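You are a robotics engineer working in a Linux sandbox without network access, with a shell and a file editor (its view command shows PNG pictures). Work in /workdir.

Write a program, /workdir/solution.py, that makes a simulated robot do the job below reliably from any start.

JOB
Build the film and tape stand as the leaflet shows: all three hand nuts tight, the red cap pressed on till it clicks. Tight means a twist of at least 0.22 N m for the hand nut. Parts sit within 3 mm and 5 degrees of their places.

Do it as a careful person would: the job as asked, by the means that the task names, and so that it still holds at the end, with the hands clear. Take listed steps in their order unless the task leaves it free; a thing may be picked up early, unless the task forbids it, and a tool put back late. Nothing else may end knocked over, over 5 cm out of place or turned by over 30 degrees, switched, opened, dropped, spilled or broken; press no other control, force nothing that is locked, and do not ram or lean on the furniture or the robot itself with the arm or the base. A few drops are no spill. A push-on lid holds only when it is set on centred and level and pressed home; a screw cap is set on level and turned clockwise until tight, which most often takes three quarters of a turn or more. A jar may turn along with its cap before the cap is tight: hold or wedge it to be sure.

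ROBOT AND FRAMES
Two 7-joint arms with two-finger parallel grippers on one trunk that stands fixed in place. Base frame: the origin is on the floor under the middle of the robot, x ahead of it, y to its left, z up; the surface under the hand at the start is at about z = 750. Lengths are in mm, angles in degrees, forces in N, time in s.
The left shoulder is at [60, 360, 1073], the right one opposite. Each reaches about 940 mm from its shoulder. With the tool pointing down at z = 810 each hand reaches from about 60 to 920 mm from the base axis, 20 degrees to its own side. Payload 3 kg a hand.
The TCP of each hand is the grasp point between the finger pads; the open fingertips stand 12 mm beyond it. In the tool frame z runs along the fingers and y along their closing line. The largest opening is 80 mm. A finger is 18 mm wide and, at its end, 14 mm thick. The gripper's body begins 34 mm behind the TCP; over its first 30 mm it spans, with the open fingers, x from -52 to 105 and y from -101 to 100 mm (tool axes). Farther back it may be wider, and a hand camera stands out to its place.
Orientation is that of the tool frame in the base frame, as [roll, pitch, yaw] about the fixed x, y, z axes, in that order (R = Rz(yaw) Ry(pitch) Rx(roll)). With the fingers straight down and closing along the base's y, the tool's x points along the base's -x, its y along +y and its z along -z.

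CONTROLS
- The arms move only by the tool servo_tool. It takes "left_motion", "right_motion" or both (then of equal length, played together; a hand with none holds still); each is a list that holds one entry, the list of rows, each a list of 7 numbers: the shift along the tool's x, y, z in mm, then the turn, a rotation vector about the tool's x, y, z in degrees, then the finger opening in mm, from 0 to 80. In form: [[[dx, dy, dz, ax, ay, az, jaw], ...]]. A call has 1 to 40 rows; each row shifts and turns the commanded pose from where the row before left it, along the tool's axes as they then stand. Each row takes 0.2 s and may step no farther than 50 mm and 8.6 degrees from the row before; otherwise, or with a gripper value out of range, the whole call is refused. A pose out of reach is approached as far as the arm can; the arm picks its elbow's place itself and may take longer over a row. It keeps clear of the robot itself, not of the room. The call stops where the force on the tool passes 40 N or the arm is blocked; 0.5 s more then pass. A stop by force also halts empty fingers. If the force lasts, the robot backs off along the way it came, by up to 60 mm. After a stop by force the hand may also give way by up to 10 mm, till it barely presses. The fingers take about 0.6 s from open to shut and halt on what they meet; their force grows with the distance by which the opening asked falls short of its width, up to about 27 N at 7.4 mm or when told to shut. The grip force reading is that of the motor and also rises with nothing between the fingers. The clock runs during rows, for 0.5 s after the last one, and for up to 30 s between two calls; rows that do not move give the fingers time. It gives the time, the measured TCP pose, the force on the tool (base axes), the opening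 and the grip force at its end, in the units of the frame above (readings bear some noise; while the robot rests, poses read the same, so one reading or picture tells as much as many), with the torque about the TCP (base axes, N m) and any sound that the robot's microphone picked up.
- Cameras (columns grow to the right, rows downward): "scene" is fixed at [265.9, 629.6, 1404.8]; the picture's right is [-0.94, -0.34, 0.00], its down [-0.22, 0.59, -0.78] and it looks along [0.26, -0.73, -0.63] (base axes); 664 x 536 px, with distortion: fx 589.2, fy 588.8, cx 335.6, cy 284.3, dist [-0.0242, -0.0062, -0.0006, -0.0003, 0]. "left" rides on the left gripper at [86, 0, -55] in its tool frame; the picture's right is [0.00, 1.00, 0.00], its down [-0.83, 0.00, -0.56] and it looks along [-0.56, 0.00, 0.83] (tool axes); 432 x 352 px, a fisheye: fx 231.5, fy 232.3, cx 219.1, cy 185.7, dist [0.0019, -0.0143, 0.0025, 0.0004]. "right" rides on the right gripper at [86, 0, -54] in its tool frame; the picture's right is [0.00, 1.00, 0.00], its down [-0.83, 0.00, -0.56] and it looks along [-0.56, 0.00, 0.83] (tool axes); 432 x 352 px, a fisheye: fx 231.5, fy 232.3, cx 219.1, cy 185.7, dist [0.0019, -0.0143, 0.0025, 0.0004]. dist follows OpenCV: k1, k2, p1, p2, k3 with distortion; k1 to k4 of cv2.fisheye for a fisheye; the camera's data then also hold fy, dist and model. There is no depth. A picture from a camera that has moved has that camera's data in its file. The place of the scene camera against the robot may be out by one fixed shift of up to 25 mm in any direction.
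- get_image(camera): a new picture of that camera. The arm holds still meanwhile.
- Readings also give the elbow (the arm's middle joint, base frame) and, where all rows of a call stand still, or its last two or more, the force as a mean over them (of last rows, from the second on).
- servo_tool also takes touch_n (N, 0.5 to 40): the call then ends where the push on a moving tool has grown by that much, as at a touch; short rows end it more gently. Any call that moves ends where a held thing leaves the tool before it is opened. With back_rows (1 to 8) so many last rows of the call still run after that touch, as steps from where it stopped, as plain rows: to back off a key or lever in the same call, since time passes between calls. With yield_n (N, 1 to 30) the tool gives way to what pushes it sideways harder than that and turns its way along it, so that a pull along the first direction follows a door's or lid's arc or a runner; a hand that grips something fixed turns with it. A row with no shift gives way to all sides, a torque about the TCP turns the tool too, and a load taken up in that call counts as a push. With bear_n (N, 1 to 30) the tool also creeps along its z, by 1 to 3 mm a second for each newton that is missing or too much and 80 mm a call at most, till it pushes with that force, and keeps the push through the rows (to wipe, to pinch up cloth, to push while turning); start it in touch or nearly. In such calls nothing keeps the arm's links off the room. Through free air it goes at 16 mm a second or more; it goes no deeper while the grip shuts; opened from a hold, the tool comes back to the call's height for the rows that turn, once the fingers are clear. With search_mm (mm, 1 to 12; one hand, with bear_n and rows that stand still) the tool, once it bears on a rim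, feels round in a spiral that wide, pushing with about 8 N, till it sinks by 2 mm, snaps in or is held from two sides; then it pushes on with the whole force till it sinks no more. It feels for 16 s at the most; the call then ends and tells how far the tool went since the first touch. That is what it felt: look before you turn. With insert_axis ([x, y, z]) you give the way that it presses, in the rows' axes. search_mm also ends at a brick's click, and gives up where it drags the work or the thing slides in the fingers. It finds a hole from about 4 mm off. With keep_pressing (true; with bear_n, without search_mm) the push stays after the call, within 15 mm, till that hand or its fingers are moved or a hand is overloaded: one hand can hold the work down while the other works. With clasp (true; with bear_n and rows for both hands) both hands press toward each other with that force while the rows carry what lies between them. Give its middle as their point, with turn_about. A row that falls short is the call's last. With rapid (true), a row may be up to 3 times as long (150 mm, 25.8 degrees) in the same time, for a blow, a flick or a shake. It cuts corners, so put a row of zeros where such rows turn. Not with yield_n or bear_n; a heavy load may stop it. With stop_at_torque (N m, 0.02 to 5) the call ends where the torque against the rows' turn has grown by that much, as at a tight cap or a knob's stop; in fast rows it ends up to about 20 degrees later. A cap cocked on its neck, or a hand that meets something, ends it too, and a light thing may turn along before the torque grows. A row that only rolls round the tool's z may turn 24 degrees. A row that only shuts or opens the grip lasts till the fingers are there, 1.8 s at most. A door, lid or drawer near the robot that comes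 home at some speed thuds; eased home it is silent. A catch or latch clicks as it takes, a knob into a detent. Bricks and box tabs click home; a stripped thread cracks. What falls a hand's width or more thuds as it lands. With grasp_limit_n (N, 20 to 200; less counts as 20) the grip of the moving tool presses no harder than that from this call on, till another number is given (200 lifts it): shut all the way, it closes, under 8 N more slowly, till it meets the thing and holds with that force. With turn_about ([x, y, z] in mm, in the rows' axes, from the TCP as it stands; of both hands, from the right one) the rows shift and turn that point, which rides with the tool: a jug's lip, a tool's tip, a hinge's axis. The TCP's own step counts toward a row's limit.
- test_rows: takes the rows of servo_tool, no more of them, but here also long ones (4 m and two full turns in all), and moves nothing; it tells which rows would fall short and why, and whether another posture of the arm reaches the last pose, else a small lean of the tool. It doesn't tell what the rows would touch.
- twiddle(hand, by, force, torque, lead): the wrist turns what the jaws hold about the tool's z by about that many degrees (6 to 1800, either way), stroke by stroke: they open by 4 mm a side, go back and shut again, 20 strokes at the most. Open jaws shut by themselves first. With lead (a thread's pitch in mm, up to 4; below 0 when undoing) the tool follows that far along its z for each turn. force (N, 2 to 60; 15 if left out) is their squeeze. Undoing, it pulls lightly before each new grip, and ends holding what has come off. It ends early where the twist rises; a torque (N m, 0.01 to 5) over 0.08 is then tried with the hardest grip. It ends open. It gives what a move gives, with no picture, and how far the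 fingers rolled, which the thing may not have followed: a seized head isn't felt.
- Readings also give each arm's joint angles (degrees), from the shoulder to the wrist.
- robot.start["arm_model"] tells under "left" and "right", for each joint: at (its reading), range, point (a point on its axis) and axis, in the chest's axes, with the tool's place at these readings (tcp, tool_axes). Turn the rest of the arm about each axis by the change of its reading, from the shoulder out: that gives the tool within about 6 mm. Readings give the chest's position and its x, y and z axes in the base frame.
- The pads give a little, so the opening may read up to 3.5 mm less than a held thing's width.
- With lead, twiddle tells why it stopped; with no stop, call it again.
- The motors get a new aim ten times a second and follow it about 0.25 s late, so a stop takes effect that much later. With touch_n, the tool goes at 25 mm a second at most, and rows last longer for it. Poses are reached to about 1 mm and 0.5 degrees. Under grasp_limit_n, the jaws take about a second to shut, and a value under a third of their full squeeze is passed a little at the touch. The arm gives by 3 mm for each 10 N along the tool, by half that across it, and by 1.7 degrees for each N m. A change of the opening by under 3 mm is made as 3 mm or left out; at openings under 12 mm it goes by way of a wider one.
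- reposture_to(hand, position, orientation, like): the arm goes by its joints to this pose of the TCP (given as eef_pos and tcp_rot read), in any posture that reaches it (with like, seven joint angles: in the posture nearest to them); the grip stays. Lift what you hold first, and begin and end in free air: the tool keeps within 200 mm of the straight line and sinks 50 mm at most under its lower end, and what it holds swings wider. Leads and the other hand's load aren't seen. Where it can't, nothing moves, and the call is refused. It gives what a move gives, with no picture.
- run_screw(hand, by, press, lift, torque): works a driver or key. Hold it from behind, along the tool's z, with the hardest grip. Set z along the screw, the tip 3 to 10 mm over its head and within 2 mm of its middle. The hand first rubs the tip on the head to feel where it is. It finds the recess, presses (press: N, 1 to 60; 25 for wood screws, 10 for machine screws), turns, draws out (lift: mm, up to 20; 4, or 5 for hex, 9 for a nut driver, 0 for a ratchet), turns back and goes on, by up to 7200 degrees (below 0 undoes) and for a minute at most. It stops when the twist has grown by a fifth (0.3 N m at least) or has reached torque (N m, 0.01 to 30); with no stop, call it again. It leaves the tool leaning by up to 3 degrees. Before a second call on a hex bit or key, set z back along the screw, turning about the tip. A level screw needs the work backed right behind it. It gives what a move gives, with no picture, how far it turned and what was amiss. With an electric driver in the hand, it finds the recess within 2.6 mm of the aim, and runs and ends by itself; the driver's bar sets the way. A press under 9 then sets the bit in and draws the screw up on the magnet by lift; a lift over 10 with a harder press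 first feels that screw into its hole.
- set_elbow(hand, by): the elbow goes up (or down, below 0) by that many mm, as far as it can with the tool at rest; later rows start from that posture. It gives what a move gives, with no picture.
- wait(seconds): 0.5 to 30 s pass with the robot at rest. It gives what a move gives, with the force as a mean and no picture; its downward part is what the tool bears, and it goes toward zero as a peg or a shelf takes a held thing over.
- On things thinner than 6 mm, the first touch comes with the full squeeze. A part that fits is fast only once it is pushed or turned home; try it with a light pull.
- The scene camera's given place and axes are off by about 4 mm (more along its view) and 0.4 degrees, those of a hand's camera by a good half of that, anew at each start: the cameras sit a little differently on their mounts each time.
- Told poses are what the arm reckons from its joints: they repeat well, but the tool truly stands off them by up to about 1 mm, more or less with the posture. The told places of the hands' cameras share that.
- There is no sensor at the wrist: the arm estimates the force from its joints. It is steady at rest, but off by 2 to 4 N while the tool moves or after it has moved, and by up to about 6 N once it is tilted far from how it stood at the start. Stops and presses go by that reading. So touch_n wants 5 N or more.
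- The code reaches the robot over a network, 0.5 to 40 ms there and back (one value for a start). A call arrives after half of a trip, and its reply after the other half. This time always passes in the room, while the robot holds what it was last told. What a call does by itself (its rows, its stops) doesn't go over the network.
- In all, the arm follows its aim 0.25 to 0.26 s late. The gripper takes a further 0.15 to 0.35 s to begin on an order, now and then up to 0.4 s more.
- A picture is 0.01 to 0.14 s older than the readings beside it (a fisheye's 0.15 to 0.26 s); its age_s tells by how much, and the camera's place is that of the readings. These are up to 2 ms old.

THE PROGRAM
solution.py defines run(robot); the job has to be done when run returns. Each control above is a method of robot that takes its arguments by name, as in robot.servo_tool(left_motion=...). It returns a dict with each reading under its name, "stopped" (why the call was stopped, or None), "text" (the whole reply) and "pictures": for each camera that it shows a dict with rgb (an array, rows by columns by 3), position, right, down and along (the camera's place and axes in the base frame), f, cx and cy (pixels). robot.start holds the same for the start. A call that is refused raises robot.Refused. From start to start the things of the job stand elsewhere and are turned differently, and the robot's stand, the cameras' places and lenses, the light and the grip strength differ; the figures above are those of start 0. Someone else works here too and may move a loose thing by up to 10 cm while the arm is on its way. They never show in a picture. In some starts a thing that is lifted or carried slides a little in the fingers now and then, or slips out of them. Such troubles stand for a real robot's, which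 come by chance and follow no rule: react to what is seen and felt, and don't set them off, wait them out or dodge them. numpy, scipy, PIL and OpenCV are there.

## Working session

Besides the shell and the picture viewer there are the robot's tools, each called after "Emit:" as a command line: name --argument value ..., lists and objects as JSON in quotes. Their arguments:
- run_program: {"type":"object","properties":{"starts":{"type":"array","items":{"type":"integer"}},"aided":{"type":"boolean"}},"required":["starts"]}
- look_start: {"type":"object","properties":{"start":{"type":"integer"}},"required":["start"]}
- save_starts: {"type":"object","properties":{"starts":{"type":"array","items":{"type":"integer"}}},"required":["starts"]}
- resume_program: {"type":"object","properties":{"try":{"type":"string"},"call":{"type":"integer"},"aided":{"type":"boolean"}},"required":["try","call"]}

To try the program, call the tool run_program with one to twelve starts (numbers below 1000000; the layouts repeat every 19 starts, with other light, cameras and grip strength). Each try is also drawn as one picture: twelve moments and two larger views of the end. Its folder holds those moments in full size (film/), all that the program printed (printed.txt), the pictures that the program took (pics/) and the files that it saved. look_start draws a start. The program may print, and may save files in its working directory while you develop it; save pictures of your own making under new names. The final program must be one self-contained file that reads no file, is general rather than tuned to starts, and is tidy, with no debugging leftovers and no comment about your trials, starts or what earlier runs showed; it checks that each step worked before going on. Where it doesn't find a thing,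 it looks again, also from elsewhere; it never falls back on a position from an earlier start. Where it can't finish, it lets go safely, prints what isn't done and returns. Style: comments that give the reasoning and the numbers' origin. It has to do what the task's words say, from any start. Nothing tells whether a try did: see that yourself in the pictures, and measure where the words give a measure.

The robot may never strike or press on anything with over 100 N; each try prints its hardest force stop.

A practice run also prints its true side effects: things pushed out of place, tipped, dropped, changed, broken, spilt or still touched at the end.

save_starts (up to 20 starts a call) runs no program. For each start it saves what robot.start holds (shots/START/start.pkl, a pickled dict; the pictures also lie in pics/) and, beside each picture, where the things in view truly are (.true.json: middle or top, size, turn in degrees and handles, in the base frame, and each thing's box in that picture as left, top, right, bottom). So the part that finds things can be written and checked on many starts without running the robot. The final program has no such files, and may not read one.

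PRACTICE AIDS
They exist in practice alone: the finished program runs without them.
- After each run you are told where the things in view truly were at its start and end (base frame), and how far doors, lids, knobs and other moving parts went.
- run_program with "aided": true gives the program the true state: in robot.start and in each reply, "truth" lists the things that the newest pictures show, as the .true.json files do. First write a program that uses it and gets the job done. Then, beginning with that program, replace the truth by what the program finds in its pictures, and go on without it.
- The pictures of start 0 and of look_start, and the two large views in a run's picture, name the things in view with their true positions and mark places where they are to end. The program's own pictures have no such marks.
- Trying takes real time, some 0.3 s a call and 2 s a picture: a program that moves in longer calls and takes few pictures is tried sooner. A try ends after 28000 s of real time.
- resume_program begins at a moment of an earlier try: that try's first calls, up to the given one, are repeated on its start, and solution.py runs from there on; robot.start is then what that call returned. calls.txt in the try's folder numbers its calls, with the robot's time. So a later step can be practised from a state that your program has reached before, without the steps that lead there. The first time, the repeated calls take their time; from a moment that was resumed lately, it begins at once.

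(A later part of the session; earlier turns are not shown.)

Emit:
run_program --starts '[153,154,155,156,157,158,159,160,161,162,163,164]'

```text
start 153: the program ran to its end; ended at 1196 s after 354 calls; force stops 0; side effects: none; picture: runs/062_start153/film.png
truly, at the start (base frame, mm): tape hub middle [493.0, 206.0, 782.0], turned -170.0 degrees; clear tape roll middle [730.0, 335.0, 780.0], turned -88.0 degrees; cover disc middle [468.0, -286.0, 763.0], turned -68.0 degrees; tape hub middle [490.0, 345.0, 782.0], turned -58.0 degrees; red tape roll middle [718.0, 196.0, 780.0], turned -90.0 degrees; cover disc middle [563.0, -409.0, 765.0], turned -90.0 degrees; brake pad middle [760.0, -265.0, 760.0], turned -90.0 degrees; film seat middle [880.0, -357.0, 760.0], turned 73.0 degrees; black film roll middle [665.0, -454.0, 806.0], turned -159.0 degrees; film cone middle [703.0, -175.0, 772.0], turned 89.0 degrees; brass spacer middle [675.0, 57.0, 763.0], turned 80.0 degrees; film guide middle [763.0, -340.0, 806.0], turned -90.0 degrees; pin cap middle [755.0, -140.0, 764.0], turned 13.0 degrees; hand nut middle [733.0, 76.0, 764.0], turned 76.0 degrees; hand nut middle [692.0, -45.0, 764.0], turned 80.0 degrees; hand nut middle [687.0, -102.0, 764.0], turned 133.0 degrees
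truly, at the end (base frame, mm): clear tape roll middle [573.0, 75.0, 793.0], turned -83.0 degrees; cover disc middle [572.0, -38.0, 828.0], turned 175.0 degrees; red tape roll middle [572.0, -37.0, 793.0], turned 168.0 degrees; cover disc middle [573.0, 75.0, 828.0], turned -107.0 degrees; brake pad middle [587.0, -167.0, 770.0], turned -115.0 degrees; film seat middle [586.0, -168.0, 784.0], turned -163.0 degrees; black film roll middle [586.0, -169.0, 829.0], turned -162.0 degrees; film cone middle [586.0, -168.0, 881.0], turned 93.0 degrees; brass spacer middle [587.0, -168.0, 905.0], turned 82.0 degrees; film guide middle [532.0, -118.0, 816.0], turned -160.0 degrees; pin cap middle [533.0, -118.0, 875.0], turned -11.0 degrees; hand nut middle [573.0, -37.0, 846.0], turned 25.0 degrees; hand nut middle [573.0, 75.0, 846.0], turned 69.0 degrees; hand nut middle [587.0, -168.0, 920.0], turned 122.0 degrees; teal t-shirt middle [371.0, -636.0, 787.0], its own corners (two of the hem, then the upper outer ends) [[371.0, -716.0, 752.0], [360.0, -642.0, 751.0], [465.0, -587.0, 751.0], [289.0, -690.0, 751.0]], the middle of its top edge [384.0, -552.0, 755.0], 19% lying open; washcloth middle [580.0, -598.0, 772.0], its own corners [[569.0, -646.0, 753.0], [641.0, -558.0, 753.0], [546.0, -577.0, 789.0], [487.0, -668.0, 753.0]], 28% lying open

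start 154: the program ran to its end; ended at 1140 s after 359 calls; force stops 0; side effects: none; picture: runs/062_start154/film.png
truly, at the start (base frame, mm): tape hub middle [584.0, 320.0, 782.0], turned 12.0 degrees; clear tape roll middle [768.0, 378.0, 780.0], turned -90.0 degrees; cover disc middle [522.0, -226.0, 763.0], turned -3.0 degrees; tape hub middle [569.0, 456.0, 781.0], turned 26.0 degrees; red tape roll middle [768.0, 246.0, 780.0], turned -90.0 degrees; cover disc middle [613.0, -359.0, 765.0], turned -90.0 degrees; brake pad middle [851.0, -372.0, 759.0], turned 91.0 degrees; film seat middle [733.0, -295.0, 766.0], turned -90.0 degrees; black film roll middle [739.0, -398.0, 806.0], turned 172.0 degrees; film cone middle [723.0, -208.0, 772.0], turned -90.0 degrees; brass spacer middle [769.0, -137.0, 763.0], turned 44.0 degrees; film guide middle [813.0, -290.0, 806.0], turned -90.0 degrees; pin cap middle [791.0, -87.0, 764.0], turned -161.0 degrees; hand nut middle [802.0, 37.0, 764.0], turned -159.0 degrees; hand nut middle [765.0, -39.0, 764.0], turned -134.0 degrees; hand nut middle [797.0, 120.0, 764.0], turned 15.0 degrees
truly, at the end (base frame, mm): clear tape roll middle [624.0, 125.0, 793.0], turned -92.0 degrees; cover disc middle [623.0, 13.0, 828.0], turned -81.0 degrees; red tape roll middle [623.0, 12.0, 793.0], turned -176.0 degrees; cover disc middle [623.0, 125.0, 828.0], turned -71.0 degrees; brake pad middle [637.0, -118.0, 770.0], turned 74.0 degrees; film seat middle [637.0, -117.0, 784.0], turned -93.0 degrees; black film roll middle [637.0, -117.0, 829.0], turned 177.0 degrees; film cone middle [637.0, -117.0, 881.0], turned -90.0 degrees; brass spacer middle [637.0, -117.0, 905.0], turned 27.0 degrees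; film guide middle [583.0, -67.0, 816.0], turned -43.0 degrees; pin cap middle [583.0, -68.0, 875.0], turned -131.0 degrees; hand nut middle [637.0, -118.0, 920.0], turned -166.0 degrees; hand nut middle [623.0, 125.0, 846.0], turned -127.0 degrees; hand nut middle [623.0, 13.0, 846.0], turned 18.0 degrees; teal t-shirt middle [421.0, -586.0, 787.0], its own corners (two of the hem, then the upper outer ends) [[421.0, -666.0, 752.0], [410.0, -592.0, 751.0], [515.0, -537.0, 751.0], [339.0, -640.0, 751.0]], the middle of its top edge [434.0, -502.0, 755.0], 19% lying open; washcloth middle [630.0, -548.0, 772.0], its own corners [[619.0, -596.0, 753.0], [691.0, -508.0, 753.0], [596.0, -527.0, 789.0], [537.0, -618.0, 753.0]], 28% lying open

start 155: the program ran to its end; ended at 1169 s after 371 calls; force stops 0; side effects: none; picture: runs/062_start155/film.png
truly, at the start (base frame, mm): tape hub middle [573.0, 150.0, 782.0], turned -90.0 degrees; clear tape roll middle [806.0, 303.0, 779.0], turned -5.0 degrees; cover disc middle [563.0, -335.0, 765.0], turned -90.0 degrees; tape hub middle [535.0, 324.0, 782.0], turned -49.0 degrees; red tape roll middle [713.0, 162.0, 780.0], turned 159.0 degrees; cover disc middle [563.0, -459.0, 765.0], turned -90.0 degrees; brake pad middle [872.0, -444.0, 754.0], turned -107.0 degrees; film seat middle [686.0, -429.0, 766.0], turned 170.0 degrees; black film roll middle [706.0, -517.0, 806.0], turned 15.0 degrees; film cone middle [684.0, -303.0, 772.0], turned -173.0 degrees; brass spacer middle [692.0, -154.0, 763.0], turned -28.0 degrees; film guide middle [763.0, -390.0, 806.0], turned -90.0 degrees; pin cap middle [756.0, 0.0, 764.0], turned -162.0 degrees; hand nut middle [686.0, -18.0, 764.0],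 turned 45.0 degrees; hand nut middle [674.0, 45.0, 764.0], turned 179.0 degrees; hand nut middle [724.0, -101.0, 764.0], turned 28.0 degrees
truly, at the end (base frame, mm): clear tape roll middle [572.0, 25.0, 793.0], turned -2.0 degrees; cover disc middle [573.0, -88.0, 828.0], turned 169.0 degrees; red tape roll middle [573.0, -86.0, 793.0], turned -171.0 degrees; cover disc middle [573.0, 24.0, 828.0], turned -120.0 degrees; brake pad middle [587.0, -218.0, 770.0], turned 69.0 degrees; film seat middle [587.0, -219.0, 784.0], turned -146.0 degrees; black film roll middle [587.0, -219.0, 829.0], turned 13.0 degrees; film cone middle [587.0, -219.0, 881.0], turned -164.0 degrees; brass spacer middle [587.0, -218.0, 905.0], turned -27.0 degrees; film guide middle [533.0, -168.0, 816.0], turned -95.0 degrees; pin cap middle [533.0, -168.0, 875.0], turned 179.0 degrees; hand nut middle [573.0, 25.0, 846.0], turned 29.0 degrees; hand nut middle [587.0, -218.0, 920.0], turned 155.0 degrees; hand nut middle [573.0, -87.0, 846.0], turned 17.0 degrees; teal t-shirt middle [371.0, -686.0, 787.0], its own corners (two of the hem, then the upper outer ends) [[371.0, -766.0, 752.0], [360.0, -692.0, 751.0], [465.0, -637.0, 751.0], [289.0, -740.0, 751.0]], the middle of its top edge [384.0, -602.0, 755.0], 19% lying open; washcloth middle [580.0, -648.0, 772.0], its own corners [[569.0, -696.0, 753.0], [641.0, -608.0, 753.0], [546.0, -627.0, 789.0], [487.0, -718.0, 753.0]], 28% lying open

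start 156: the program ran to its end; ended at 1341 s after 436 calls; force stops 0; side effects: none; picture: runs/062_start156/film.png
truly, at the start (base frame, mm): tape hub middle [523.0, 200.0, 782.0], turned -90.0 degrees; clear tape roll middle [721.0, 335.0, 780.0], turned -21.0 degrees; cover disc middle [513.0, -285.0, 765.0], turned -90.0 degrees; tape hub middle [454.0, 400.0, 781.0], turned 78.0 degrees; red tape roll middle [685.0, 194.0, 780.0], turned -171.0 degrees; cover disc middle [513.0, -409.0, 765.0], turned -90.0 degrees; brake pad middle [653.0, -339.0, 760.0], turned 17.0 degrees; film seat middle [737.0, -412.0, 766.0], turned -9.0 degrees; black film roll middle [612.0, -463.0, 806.0], turned 62.0 degrees; film cone middle [623.0, -258.0, 772.0], turned -90.0 degrees; brass spacer middle [661.0, -11.0, 763.0], turned -103.0 degrees; film guide middle [713.0, -340.0, 806.0], turned -90.0 degrees; pin cap middle [718.0, -150.0, 764.0], turned -40.0 degrees; hand nut middle [709.0, -16.0, 764.0], turned 133.0 degrees; hand nut middle [714.0, -83.0, 764.0], turned 127.0 degrees; hand nut middle [630.0, -162.0, 764.0], turned -107.0 degrees
truly, at the end (base frame, mm): clear tape roll middle [523.0, 76.0, 793.0], turned -19.0 degrees; cover disc middle [523.0, -36.0, 828.0], turned -170.0 degrees; red tape roll middle [523.0, -38.0, 793.0], turned -147.0 degrees; cover disc middle [523.0, 75.0, 828.0], turned -72.0 degrees; brake pad middle [537.0, -168.0, 770.0], turned 49.0 degrees; film seat middle [537.0, -169.0, 784.0], turned -4.0 degrees; black film roll middle [537.0, -169.0, 829.0], turned 59.0 degrees; film cone middle [537.0, -168.0, 881.0], turned -77.0 degrees; brass spacer middle [537.0, -168.0, 905.0], turned -97.0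 degrees; film guide middle [482.0, -118.0, 816.0], turned -39.0 degrees; pin cap middle [483.0, -118.0, 875.0], turned -48.0 degrees; hand nut middle [523.0, -37.0, 846.0], turned 76.0 degrees; hand nut middle [522.0, 75.0, 846.0], turned 109.0 degrees; hand nut middle [537.0, -168.0, 920.0], turned -119.0 degrees; teal t-shirt middle [321.0, -636.0, 787.0], its own corners (two of the hem, then the upper outer ends) [[320.0, -716.0, 752.0], [309.0, -642.0, 751.0], [414.0, -587.0, 751.0], [238.0, -690.0, 751.0]], the middle of its top edge [334.0, -552.0, 755.0], 19% lying open; washcloth middle [530.0, -598.0, 772.0], its own corners [[519.0, -646.0, 753.0], [591.0, -558.0, 753.0], [496.0, -577.0, 789.0], [437.0, -668.0, 753.0]], 28% lying open
the right hand was stopped in row 5 (right hand): the held thing left the tool; the commanded pose is now the measured one

start 157: the program ran to its end; ended at 1503 s after 523 calls; force stops 0; side effects: none; picture: runs/062_start157/film.png
truly, at the start (base frame, mm): tape hub middle [417.0, 121.0, 780.0], turned -47.0 degrees; clear tape roll middle [681.0, 241.0, 780.0], turned -68.0 degrees; cover disc middle [513.0, -385.0, 765.0], turned -90.0 degrees; tape hub middle [480.0, 293.0, 782.0], turned -150.0 degrees; red tape roll middle [668.0, 96.0, 780.0], turned -90.0 degrees; cover disc middle [513.0, -509.0, 765.0], turned -90.0 degrees; brake pad middle [710.0, -365.0, 760.0], turned -90.0 degrees; film seat middle [786.0, -502.0, 760.0], turned -24.0 degrees; black film roll middle [608.0, -545.0, 806.0], turned -84.0 degrees; film cone middle [623.0, -358.0, 772.0], turned -90.0 degrees; brass spacer middle [703.0, -306.0, 763.0], turned -54.0 degrees; film guide middle [713.0, -440.0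, 806.0], turned -90.0 degrees; pin cap middle [709.0, -169.0, 764.0], turned 127.0 degrees; hand nut middle [690.0, -246.0, 764.0], turned -52.0 degrees; hand nut middle [709.0, -64.0, 764.0], turned -44.0 degrees; hand nut middle [680.0, 8.0, 764.0], turned -86.0 degrees
truly, at the end (base frame, mm): clear tape roll middle [522.0, -23.0, 793.0], turned -56.0 degrees; cover disc middle [523.0, -136.0, 828.0], turned 93.0 degrees; red tape roll middle [522.0, -136.0, 793.0], turned -44.0 degrees; cover disc middle [523.0, -25.0, 828.0], turned -89.0 degrees; brake pad middle [537.0, -267.0, 770.0], turned -82.0 degrees; film seat middle [537.0, -268.0, 784.0], turned -22.0 degrees; black film roll middle [537.0, -268.0, 829.0], turned -87.0 degrees; film cone middle [537.0, -268.0, 881.0], turned -89.0 degrees; brass spacer middle [537.0, -267.0, 905.0], turned -54.0 degrees; film guide middle [482.0, -218.0, 816.0], turned -43.0 degrees; pin cap middle [483.0, -218.0, 875.0], turned 119.0 degrees; hand nut middle [537.0, -268.0, 920.0], turned -65.0 degrees; hand nut middle [523.0, -25.0, 846.0], turned -55.0 degrees; hand nut middle [523.0, -137.0, 846.0], turned -159.0 degrees; teal t-shirt middle [321.0, -736.0, 787.0], its own corners (two of the hem, then the upper outer ends) [[320.0, -816.0, 752.0], [309.0, -742.0, 751.0], [414.0, -687.0, 751.0], [238.0, -790.0, 751.0]], the middle of its top edge [334.0, -652.0, 755.0], 19% lying open; washcloth middle [530.0, -698.0, 772.0], its own corners [[519.0, -746.0, 753.0], [591.0, -658.0, 753.0], [496.0, -677.0, 789.0], [437.0, -768.0, 753.0]], 28% lying open
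the tape hub has slipped out of the fingers
the left hand was stopped in row 6 (left hand): the held thing left the tool; the commanded pose is now the measured one
the cover disc has slipped out of the fingers

start 158: the program ran to its end; ended at 1274 s after 412 calls; force stops 0; side effects: none; picture: runs/062_start158/film.png
truly, at the start (base frame, mm): tape hub middle [476.0, 307.0, 782.0], turned -26.0 degrees; clear tape roll middle [652.0, 454.0, 780.0], turned -76.0 degrees; cover disc middle [502.0, -181.0, 765.0], turned -177.0 degrees; tape hub middle [502.0, 464.0, 782.0], turned -60.0 degrees; red tape roll middle [656.0, 302.0, 780.0], turned 15.0 degrees; cover disc middle [513.0, -309.0, 765.0], turned -90.0 degrees; brake pad middle [811.0, -283.0, 754.0], turned -175.0 degrees; film seat middle [614.0, -249.0, 766.0], turned -175.0 degrees; black film roll middle [626.0, -354.0, 806.0], turned -114.0 degrees; film cone middle [623.0, -158.0, 772.0], turned -90.0 degrees; brass spacer middle [629.0, 1.0, 763.0], turned 56.0 degrees; film guide middle [713.0, -240.0, 806.0], turned -90.0 degrees; pin cap middle [621.0, 168.0, 764.0], turned -19.0 degrees; hand nut middle [690.0, 136.0, 764.0], turned 33.0 degrees; hand nut middle [672.0, 66.0, 764.0], turned 172.0 degrees; hand nut middle [717.0, -22.0, 764.0], turned 159.0 degrees
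truly, at the end (base frame, mm): clear tape roll middle [521.0, 175.0, 793.0], turned -75.0 degrees; cover disc middle [522.0, 63.0, 828.0], turned 98.0 degrees; red tape roll middle [522.0, 61.0, 793.0], turned -74.0 degrees; cover disc middle [522.0, 175.0, 828.0], turned -111.0 degrees; brake pad middle [537.0, -68.0, 770.0], turned 159.0 degrees; film seat middle [537.0, -68.0, 784.0], turned -176.0 degrees; black film roll middle [537.0, -68.0, 829.0], turned -115.0 degrees; film cone middle [537.0, -68.0, 881.0], turned -89.0 degrees; brass spacer middle [537.0, -68.0, 905.0], turned 66.0 degrees; film guide middle [483.0, -18.0, 816.0], turned -159.0 degrees; pin cap middle [482.0, -18.0, 875.0], turned -43.0 degrees; hand nut middle [521.0, 175.0, 846.0], turned 17.0 degrees; hand nut middle [522.0, 63.0, 846.0], turned 164.0 degrees; hand nut middle [537.0, -68.0, 920.0], turned 138.0 degrees; washcloth middle [530.0, -498.0, 772.0], its own corners [[519.0, -546.0, 753.0], [591.0, -458.0, 753.0], [496.0, -477.0, 789.0], [437.0, -568.0, 753.0]], 28% lying open; teal t-shirt middle [321.0, -536.0, 787.0], its own corners (two of the hem, then the upper outer ends) [[320.0, -616.0, 752.0], [310.0, -542.0, 751.0], [414.0, -487.0, 751.0], [238.0, -590.0, 751.0]], the middle of its top edge [334.0, -452.0, 755.0], 19% lying open
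the film guide has slipped out of the fingers

start 159: the program ran to its end; ended at 1247 s after 400 calls; force stops 0; side effects: none; picture: runs/062_start159/film.png
truly, at the start (base frame, mm): tape hub middle [594.0, 304.0, 782.0], turned -25.0 degrees; clear tape roll middle [739.0, 399.0, 780.0], turned 88.0 degrees; cover disc middle [516.0, -234.0, 763.0], turned -162.0 degrees; tape hub middle [586.0, 439.0, 782.0], turned -115.0 degrees; red tape roll middle [768.0, 246.0, 780.0], turned -90.0 degrees; cover disc middle [611.0, -384.0, 765.0], turned 71.0 degrees; brake pad middle [901.0, -259.0, 754.0], turned 94.0 degrees; film seat middle [844.0, -372.0, 766.0], turned 32.0 degrees; black film roll middle [725.0, -384.0, 806.0], turned 105.0 degrees; film cone middle [723.0, -208.0, 772.0], turned -90.0 degrees; brass spacer middle [760.0, -34.0, 763.0], turned -162.0 degrees; film guide middle [813.0, -290.0, 806.0], turned -90.0 degrees; pin cap middle [776.0, -105.0, 764.0], turned -127.0 degrees; hand nut middle [820.0, 61.0, 764.0], turned -26.0 degrees; hand nut middle [779.0, 139.0, 764.0], turned -90.0 degrees; hand nut middle [715.0, 2.0, 764.0], turned 87.0 degrees
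truly, at the end (base frame, mm): tape hub middle [623.0, 125.0, 792.0], turned -21.0 degrees; clear tape roll middle [624.0, 124.0, 793.0], turned 84.0 degrees; cover disc middle [622.0, 13.0, 828.0], turned 82.0 degrees; tape hub middle [622.0, 13.0, 792.0], turned -84.0 degrees; red tape roll middle [622.0, 13.0, 793.0], turned -56.0 degrees; cover disc middle [623.0, 125.0, 828.0], turned 121.0 degrees; brake pad middle [636.0, -118.0, 770.0], turned 72.0 degrees; film seat middle [637.0, -118.0, 784.0], turned 34.0 degrees; black film roll middle [637.0, -118.0, 829.0], turned 108.0 degrees; film cone middle [637.0, -117.0, 881.0], turned -90.0 degrees; brass spacer middle [636.0, -118.0, 905.0], turned -163.0 degrees; film guide middle [582.0, -68.0, 816.0], turned -45.0 degrees; pin cap middle [583.0, -68.0, 875.0], turned -107.0 degrees; hand nut middle [622.0, 125.0, 846.0], turned -22.0 degrees; hand nut middle [622.0, 13.0, 846.0], turned -144.0 degrees; hand nut middle [637.0, -118.0, 920.0], turned 48.0 degrees

start 160: the program ran to its end; ended at 1421 s after 460 calls; force stops 0; side effects: none; picture: runs/062_start160/film.png
truly, at the start (base frame, mm): tape hub middle [623.0, 200.0, 782.0], turned -90.0 degrees; clear tape roll middle [732.0, 349.0, 780.0], turned -166.0 degrees; cover disc middle [613.0, -285.0, 765.0], turned -90.0 degrees; tape hub middle [526.0, 325.0, 781.0], turned -58.0 degrees; red tape roll middle [768.0, 196.0, 780.0], turned -90.0 degrees; cover disc middle [613.0, -409.0, 765.0], turned -90.0 degrees; brake pad middle [940.0, -326.0, 754.0], turned 131.0 degrees; film seat middle [733.0, -345.0, 766.0], turned -90.0 degrees; black film roll middle [752.0, -465.0, 806.0], turned 77.0 degrees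; film cone middle [723.0, -258.0, 772.0], turned -90.0 degrees; brass spacer middle [764.0, -164.0, 763.0], turned -7.0 degrees; film guide middle [813.0, -340.0, 806.0], turned -90.0 degrees; pin cap middle [714.0, 16.0, 764.0], turned -25.0 degrees; hand nut middle [757.0, 110.0, 764.0], turned 159.0 degrees; hand nut middle [766.0, -14.0, 764.0], turned -80.0 degrees; hand nut middle [820.0, -51.0, 764.0], turned -90.0 degrees
truly, at the end (base frame, mm): clear tape roll middle [624.0, 74.0, 793.0], turned -170.0 degrees; cover disc middle [623.0, -37.0, 828.0], turned -173.0 degrees; red tape roll middle [623.0, -39.0, 793.0], turned -69.0 degrees; cover disc middle [622.0, 75.0, 828.0], turned -89.0 degrees; brake pad middle [637.0, -168.0, 770.0], turned -95.0 degrees; film seat middle [637.0, -168.0, 784.0], turned -95.0 degrees; black film roll middle [637.0, -168.0, 829.0], turned 72.0 degrees; film cone middle [636.0, -168.0, 881.0], turned -90.0 degrees; brass spacer middle [636.0, -168.0, 905.0], turned -8.0 degrees; film guide middle [583.0, -118.0, 816.0], turned -36.0 degrees; pin cap middle [583.0, -118.0, 875.0], turned -30.0 degrees; hand nut middle [623.0, -37.0, 846.0], turned 110.0 degrees; hand nut middle [623.0, 75.0, 846.0], turned -95.0 degrees; hand nut middle [637.0, -168.0, 920.0], turned -125.0 degrees; teal t-shirt middle [421.0, -636.0, 787.0], its own corners (two of the hem, then the upper outer ends) [[420.0, -716.0, 752.0], [409.0, -642.0, 751.0], [514.0, -587.0, 751.0], [338.0, -690.0, 751.0]], the middle of its top edge [434.0, -553.0, 755.0], 19% lying open; washcloth middle [630.0, -598.0, 772.0], its own corners [[619.0, -646.0, 753.0], [691.0, -558.0, 753.0], [596.0, -577.0, 789.0], [537.0, -668.0, 753.0]], 28% lying open
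the right hand was stopped in row 11 (right hand): the held thing left the tool; the commanded pose is now the measured one

start 161: the program ran to its end; ended at 1162 s after 353 calls; force stops 0; side effects: none; picture: runs/062_start161/film.png
truly, at the start (base frame, mm): tape hub middle [523.0, 150.0, 782.0], turned -90.0 degrees; clear tape roll middle [723.0, 293.0, 780.0], turned 40.0 degrees; cover disc middle [513.0, -335.0, 765.0], turned -90.0 degrees; tape hub middle [489.0, 328.0, 782.0], turned 45.0 degrees; red tape roll middle [668.0, 146.0, 780.0], turned -90.0 degrees; cover disc middle [513.0, -459.0, 765.0], turned -90.0 degrees; brake pad middle [710.0, -315.0, 760.0], turned -90.0 degrees; film seat middle [813.0, -439.0, 760.0], turned -156.0 degrees; black film roll middle [652.0, -500.0, 806.0], turned 13.0 degrees; film cone middle [703.0, -93.0, 772.0], turned 159.0 degrees; brass spacer middle [703.0, -196.0, 763.0], turned -94.0 degrees; film guide middle [713.0, -390.0, 806.0], turned -90.0 degrees; pin cap middle [643.0, -85.0, 764.0], turned -102.0 degrees; hand nut middle [637.0, 34.0, 764.0], turned 61.0 degrees; hand nut middle [694.0, 7.0, 764.0], turned 71.0 degrees; hand nut middle [623.0, -230.0, 764.0], turned 19.0 degrees
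truly, at the end (base frame, mm): clear tape roll middle [523.0, 25.0, 793.0], turned 42.0 degrees; cover disc middle [522.0, -87.0, 828.0], turned 12.0 degrees; red tape roll middle [522.0, -86.0, 793.0], turned -114.0 degrees; cover disc middle [523.0, 25.0, 828.0], turned 5.0 degrees; brake pad middle [537.0, -218.0, 770.0], turned -95.0 degrees; film seat middle [537.0, -218.0, 784.0], turned -156.0 degrees; black film roll middle [537.0, -218.0, 829.0], turned 11.0 degrees; film cone middle [537.0, -218.0, 881.0], turned 164.0 degrees; brass spacer middle [536.0, -218.0, 905.0], turned -93.0 degrees; film guide middle [482.0, -168.0, 816.0], turned -83.0 degrees; pin cap middle [483.0, -168.0, 875.0], turned -71.0 degrees; hand nut middle [522.0, 25.0, 846.0], turned 50.0 degrees; hand nut middle [523.0, -87.0, 846.0], turned 71.0 degrees; hand nut middle [537.0, -218.0, 920.0], turned -23.0 degrees; teal t-shirt middle [321.0, -686.0, 787.0], its own corners (two of the hem, then the upper outer ends) [[321.0, -766.0, 752.0], [310.0, -692.0, 751.0], [415.0, -637.0, 751.0], [239.0, -740.0, 751.0]], the middle of its top edge [334.0, -602.0, 755.0], 19% lying open; washcloth middle [530.0, -648.0, 772.0], its own corners [[519.0, -696.0, 753.0], [591.0, -608.0, 753.0], [496.0, -627.0, 789.0], [437.0, -718.0, 753.0]], 28% lying open

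start 162: the program ran to its end; ended at 1367 s after 449 calls; force stops 0; side effects: none; picture: runs/062_start162/film.png
truly, at the start (base frame, mm): tape hub middle [477.0, 210.0, 782.0], turned -89.0 degrees; clear tape roll middle [706.0, 355.0, 780.0], turned -149.0 degrees; cover disc middle [513.0, -285.0, 765.0], turned -90.0 degrees; tape hub middle [529.0, 355.0, 782.0], turned -19.0 degrees; red tape roll middle [646.0, 205.0, 780.0], turned -89.0 degrees; cover disc middle [514.0, -447.0, 765.0], turned 108.0 degrees; brake pad middle [763.0, -410.0, 758.0], turned -83.0 degrees; film seat middle [633.0, -345.0, 766.0], turned -90.0 degrees; black film roll middle [658.0, -432.0, 806.0], turned -90.0 degrees; film cone middle [623.0, -258.0, 772.0], turned -90.0 degrees; brass spacer middle [669.0, 117.0, 763.0], turned -147.0 degrees; film guide middle [713.0, -340.0, 806.0], turned -90.0 degrees; pin cap middle [647.0, -124.0, 764.0], turned -104.0 degrees; hand nut middle [717.0, 28.0, 764.0], turned 180.0 degrees; hand nut middle [643.0, 45.0, 764.0], turned 26.0 degrees; hand nut middle [708.0, -45.0, 764.0], turned -40.0 degrees
truly, at the end (base frame, mm): tape hub middle [522.0, 75.0, 792.0], turned -39.0 degrees; clear tape roll middle [522.0, 76.0, 793.0], turned -150.0 degrees; cover disc middle [523.0, -37.0, 828.0], turned -169.0 degrees; tape hub middle [522.0, -36.0, 792.0], turned 7.0 degrees; red tape roll middle [522.0, -36.0, 793.0], turned -63.0 degrees; cover disc middle [522.0, 75.0, 828.0], turned 83.0 degrees; brake pad middle [537.0, -168.0, 770.0], turned -55.0 degrees; film seat middle [536.0, -168.0, 784.0], turned -90.0 degrees; black film roll middle [536.0, -168.0, 829.0], turned -89.0 degrees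; film cone middle [536.0, -168.0, 881.0], turned -88.0 degrees; brass spacer middle [537.0, -167.0, 905.0], turned -160.0 degrees; film guide middle [483.0, -119.0, 816.0], turned -34.0 degrees; pin cap middle [483.0, -118.0, 875.0], turned -88.0 degrees; hand nut middle [537.0, -168.0, 920.0], turned 158.0 degrees; hand nut middle [523.0, -37.0, 846.0], turned 30.0 degrees; hand nut middle [522.0, 75.0, 846.0], turned -69.0 degrees
the tape hub has slipped out of the fingers
the pin cap has slipped out of the fingers

start 163: the program ran to its end; ended at 1131 s after 335 calls; force stops 0; side effects: none; picture: runs/062_start163/film.png
truly, at the start (base frame, mm): tape hub middle [419.0, 212.0, 780.0], turned 16.0 degrees; clear tape roll middle [733.0, 349.0, 780.0], turned -123.0 degrees; cover disc middle [513.0, -285.0, 765.0], turned -90.0 degrees; tape hub middle [439.0, 343.0, 782.0], turned -73.0 degrees; red tape roll middle [668.0, 196.0, 780.0], turned -90.0 degrees; cover disc middle [513.0, -409.0, 765.0], turned -90.0 degrees; brake pad middle [800.0, -341.0, 754.0], turned -134.0 degrees; film seat middle [626.0, -361.0, 766.0], turned 178.0 degrees; black film roll middle [736.0, -482.0, 804.0], turned 49.0 degrees; film cone middle [634.0, -198.0, 772.0], turned 38.0 degrees; brass spacer middle [614.0, 16.0, 763.0], turned 70.0 degrees; film guide middle [713.0, -340.0, 806.0], turned -90.0 degrees; pin cap middle [691.0, 2.0, 764.0], turned -74.0 degrees; hand nut middle [692.0, -102.0, 764.0], turned 147.0 degrees; hand nut middle [705.0, 80.0, 764.0], turned -124.0 degrees; hand nut middle [623.0, 91.0, 764.0], turned 135.0 degrees
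truly, at the end (base frame, mm): clear tape roll middle [522.0, 75.0, 793.0], turned -123.0 degrees; cover disc middle [523.0, -37.0, 828.0], turned 179.0 degrees; red tape roll middle [522.0, -37.0, 793.0], turned -61.0 degrees; cover disc middle [523.0, 76.0, 828.0], turned -73.0 degrees; brake pad middle [536.0, -168.0, 770.0], turned -128.0 degrees; film seat middle [537.0, -168.0, 784.0], turned 179.0 degrees; black film roll middle [537.0, -167.0, 829.0], turned 49.0 degrees; film cone middle [537.0, -167.0, 881.0], turned 33.0 degrees; brass spacer middle [537.0, -168.0, 905.0], turned 60.0 degrees; film guide middle [482.0, -118.0, 816.0], turned -39.0 degrees; pin cap middle [483.0, -118.0, 875.0], turned -63.0 degrees; hand nut middle [522.0, 75.0, 846.0], turned 136.0 degrees; hand nut middle [522.0, -37.0, 846.0], turned 166.0 degrees; hand nut middle [537.0, -168.0, 920.0], turned 117.0 degrees; teal t-shirt middle [321.0, -636.0, 787.0], its own corners (two of the hem, then the upper outer ends) [[321.0, -716.0, 752.0], [310.0, -642.0, 751.0], [415.0, -587.0, 751.0], [239.0, -690.0, 751.0]], the middle of its top edge [334.0, -552.0, 755.0], 19% lying open; washcloth middle [530.0, -598.0, 772.0], its own corners [[519.0, -646.0, 753.0], [591.0, -558.0, 753.0], [496.0, -577.0, 789.0], [437.0, -668.0, 753.0]], 28% lying open

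start 164: the program ran to its end; ended at 1217 s after 373 calls; force stops 1, the hardest at 40 N; side effects: none; picture: runs/062_start164/film.png
truly, at the start (base frame, mm): tape hub middle [531.0, 149.0, 782.0], turned 99.0 degrees; clear tape roll middle [755.0, 293.0, 780.0], turned 67.0 degrees; cover disc middle [563.0, -335.0, 765.0], turned -90.0 degrees; tape hub middle [579.0, 287.0, 782.0], turned 0.0 degrees; red tape roll middle [718.0, 146.0, 780.0], turned -90.0 degrees; cover disc middle [560.0, -483.0, 765.0], turned -154.0 degrees; brake pad middle [760.0, -315.0, 760.0], turned -90.0 degrees; film seat middle [831.0, -398.0, 760.0], turned -24.0 degrees; black film roll middle [683.0, -512.0, 806.0], turned 17.0 degrees; film cone middle [673.0, -308.0, 772.0], turned -90.0 degrees; brass spacer middle [781.0, -19.0, 763.0], turned 11.0 degrees; film guide middle [763.0, -390.0, 806.0], turned -90.0 degrees; pin cap middle [685.0, -206.0, 764.0], turned -116.0 degrees; hand nut middle [686.0, -105.0, 764.0], turned 97.0 degrees; hand nut middle [770.0, -149.0, 764.0], turned 71.0 degrees; hand nut middle [768.0, -86.0, 764.0], turned -172.0 degrees
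truly, at the end (base frame, mm): tape hub middle [572.0, 24.0, 792.0], turned 95.0 degrees; clear tape roll middle [571.0, 24.0, 793.0], turned 70.0 degrees; cover disc middle [572.0, -89.0, 828.0], turned 169.0 degrees; tape hub middle [571.0, -89.0, 792.0], turned 33.0 degrees; red tape roll middle [570.0, -88.0, 793.0], turned -174.0 degrees; cover disc middle [572.0, 24.0, 828.0], turned -159.0 degrees; brake pad middle [585.0, -220.0, 770.0], turned -12.0 degrees; film seat middle [584.0, -220.0, 784.0], turned -28.0 degrees; black film roll middle [585.0, -220.0, 829.0], turned 7.0 degrees; film cone middle [585.0, -220.0, 881.0], turned -81.0 degrees; brass spacer middle [584.0, -220.0, 905.0], turned 4.0 degrees; film guide middle [531.0, -169.0, 816.0], turned -95.0 degrees; pin cap middle [531.0, -169.0, 875.0], turned -88.0 degrees; hand nut middle [571.0, -89.0, 846.0], turned -18.0 degrees; hand nut middle [572.0, 23.0, 846.0], turned 55.0 degrees; hand nut middle [585.0, -220.0, 920.0], turned 175.0 degrees
```

```bash
cd /workdir; cmp solution.py runs/062_start164/solution.py && echo same; ls runs/062_start164; grep -n -i -E "force|stop" runs/062_start164/calls.txt | head -5; for s in $(seq 153 164); do echo "$s twiddles $(grep -c twiddle runs/062_start$s/calls.txt) printed $(grep -c . runs/062_start$s/printed.txt) notdone $(grep -c 'not done' runs/062_start$s/printed.txt)"; done; awk 'length>130 {print FILENAME": "FNR": "length}' solution.py; head -30 solution.py
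```

```text
same
calls.txt
film
film.png
pics
printed.txt
solution.py
153 twiddles 9 printed 0 notdone 0
154 twiddles 9 printed 0 notdone 0
155 twiddles 9 printed 0 notdone 0
156 twiddles 9 printed 1 notdone 0
157 twiddles 9 printed 3 notdone 0
158 twiddles 9 printed 1 notdone 0
159 twiddles 9 printed 0 notdone 0
160 twiddles 9 printed 1 notdone 0
161 twiddles 9 printed 0 notdone 0
162 twiddles 9 printed 2 notdone 0
163 twiddles 9 printed 0 notdone 0
164 twiddles 9 printed 0 notdone 0
solution.py: 1324: 131
"""Builds the film and tape stand as its leaflet shows.

The hand cameras find the blue base, calibrate themselves on it and find the sixteen parts by
colour and outline.  Each part is then taken from above, measured in the fingers, felt onto its
post and checked in a picture.  Lengths are in mm, angles in degrees, forces in N.
"""
import copy
import itertools
from dataclasses import dataclass, field

import cv2
import numpy as np
from scipy.spatial.transform import Rotation

UP = np.array([0.0, 0.0, 1.0])
DOWN = np.diag([-1.0, 1.0, -1.0])       # tool axes with the fingers straight down


class Trouble(Exception):
    """A step did not work; the caller tries again or gives up."""


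def turn(vector):
    """The matrix of a rotation vector in degrees."""
    return cv2.Rodrigues(np.radians(np.asarray(vector, float)))[0]


def unit(v):
    v = np.asarray(v, float)
    return v / np.maximum(np.linalg.norm(v, axis=-1, keepdims=True), 1e-9)
```

View /workdir/runs/062_start164/film.png

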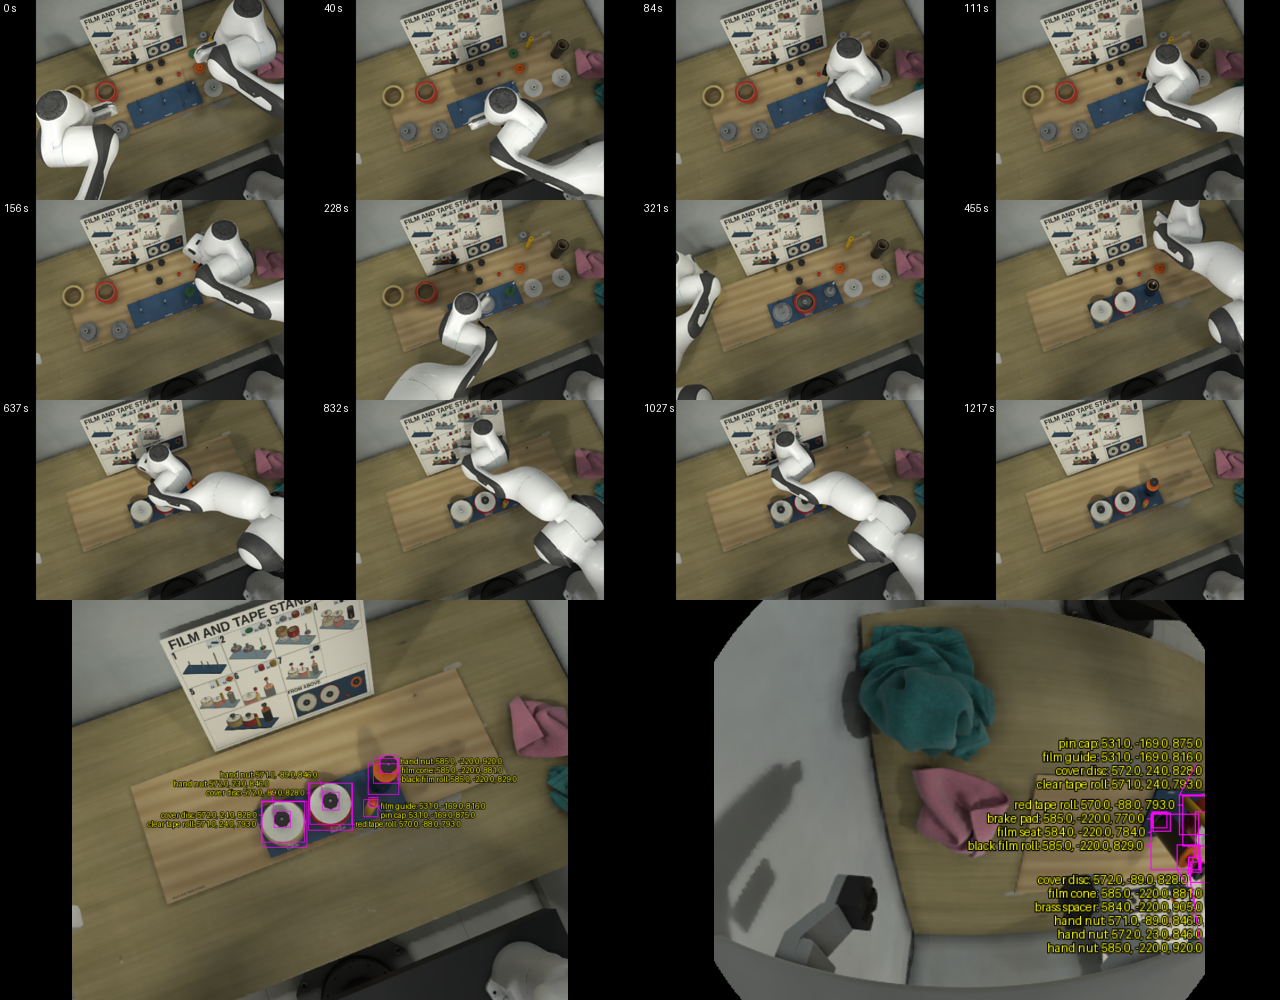

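```bash
cd /workdir && cmp solution.py /tmp/final_062.py && echo same && python3 -m py_compile solution.py && wc -l solution.py && grep -nE "open\(|pickle|truth|imwrite|np\.load|np\.save" solution.py | head
```

```text
same
2053 solution.py
```

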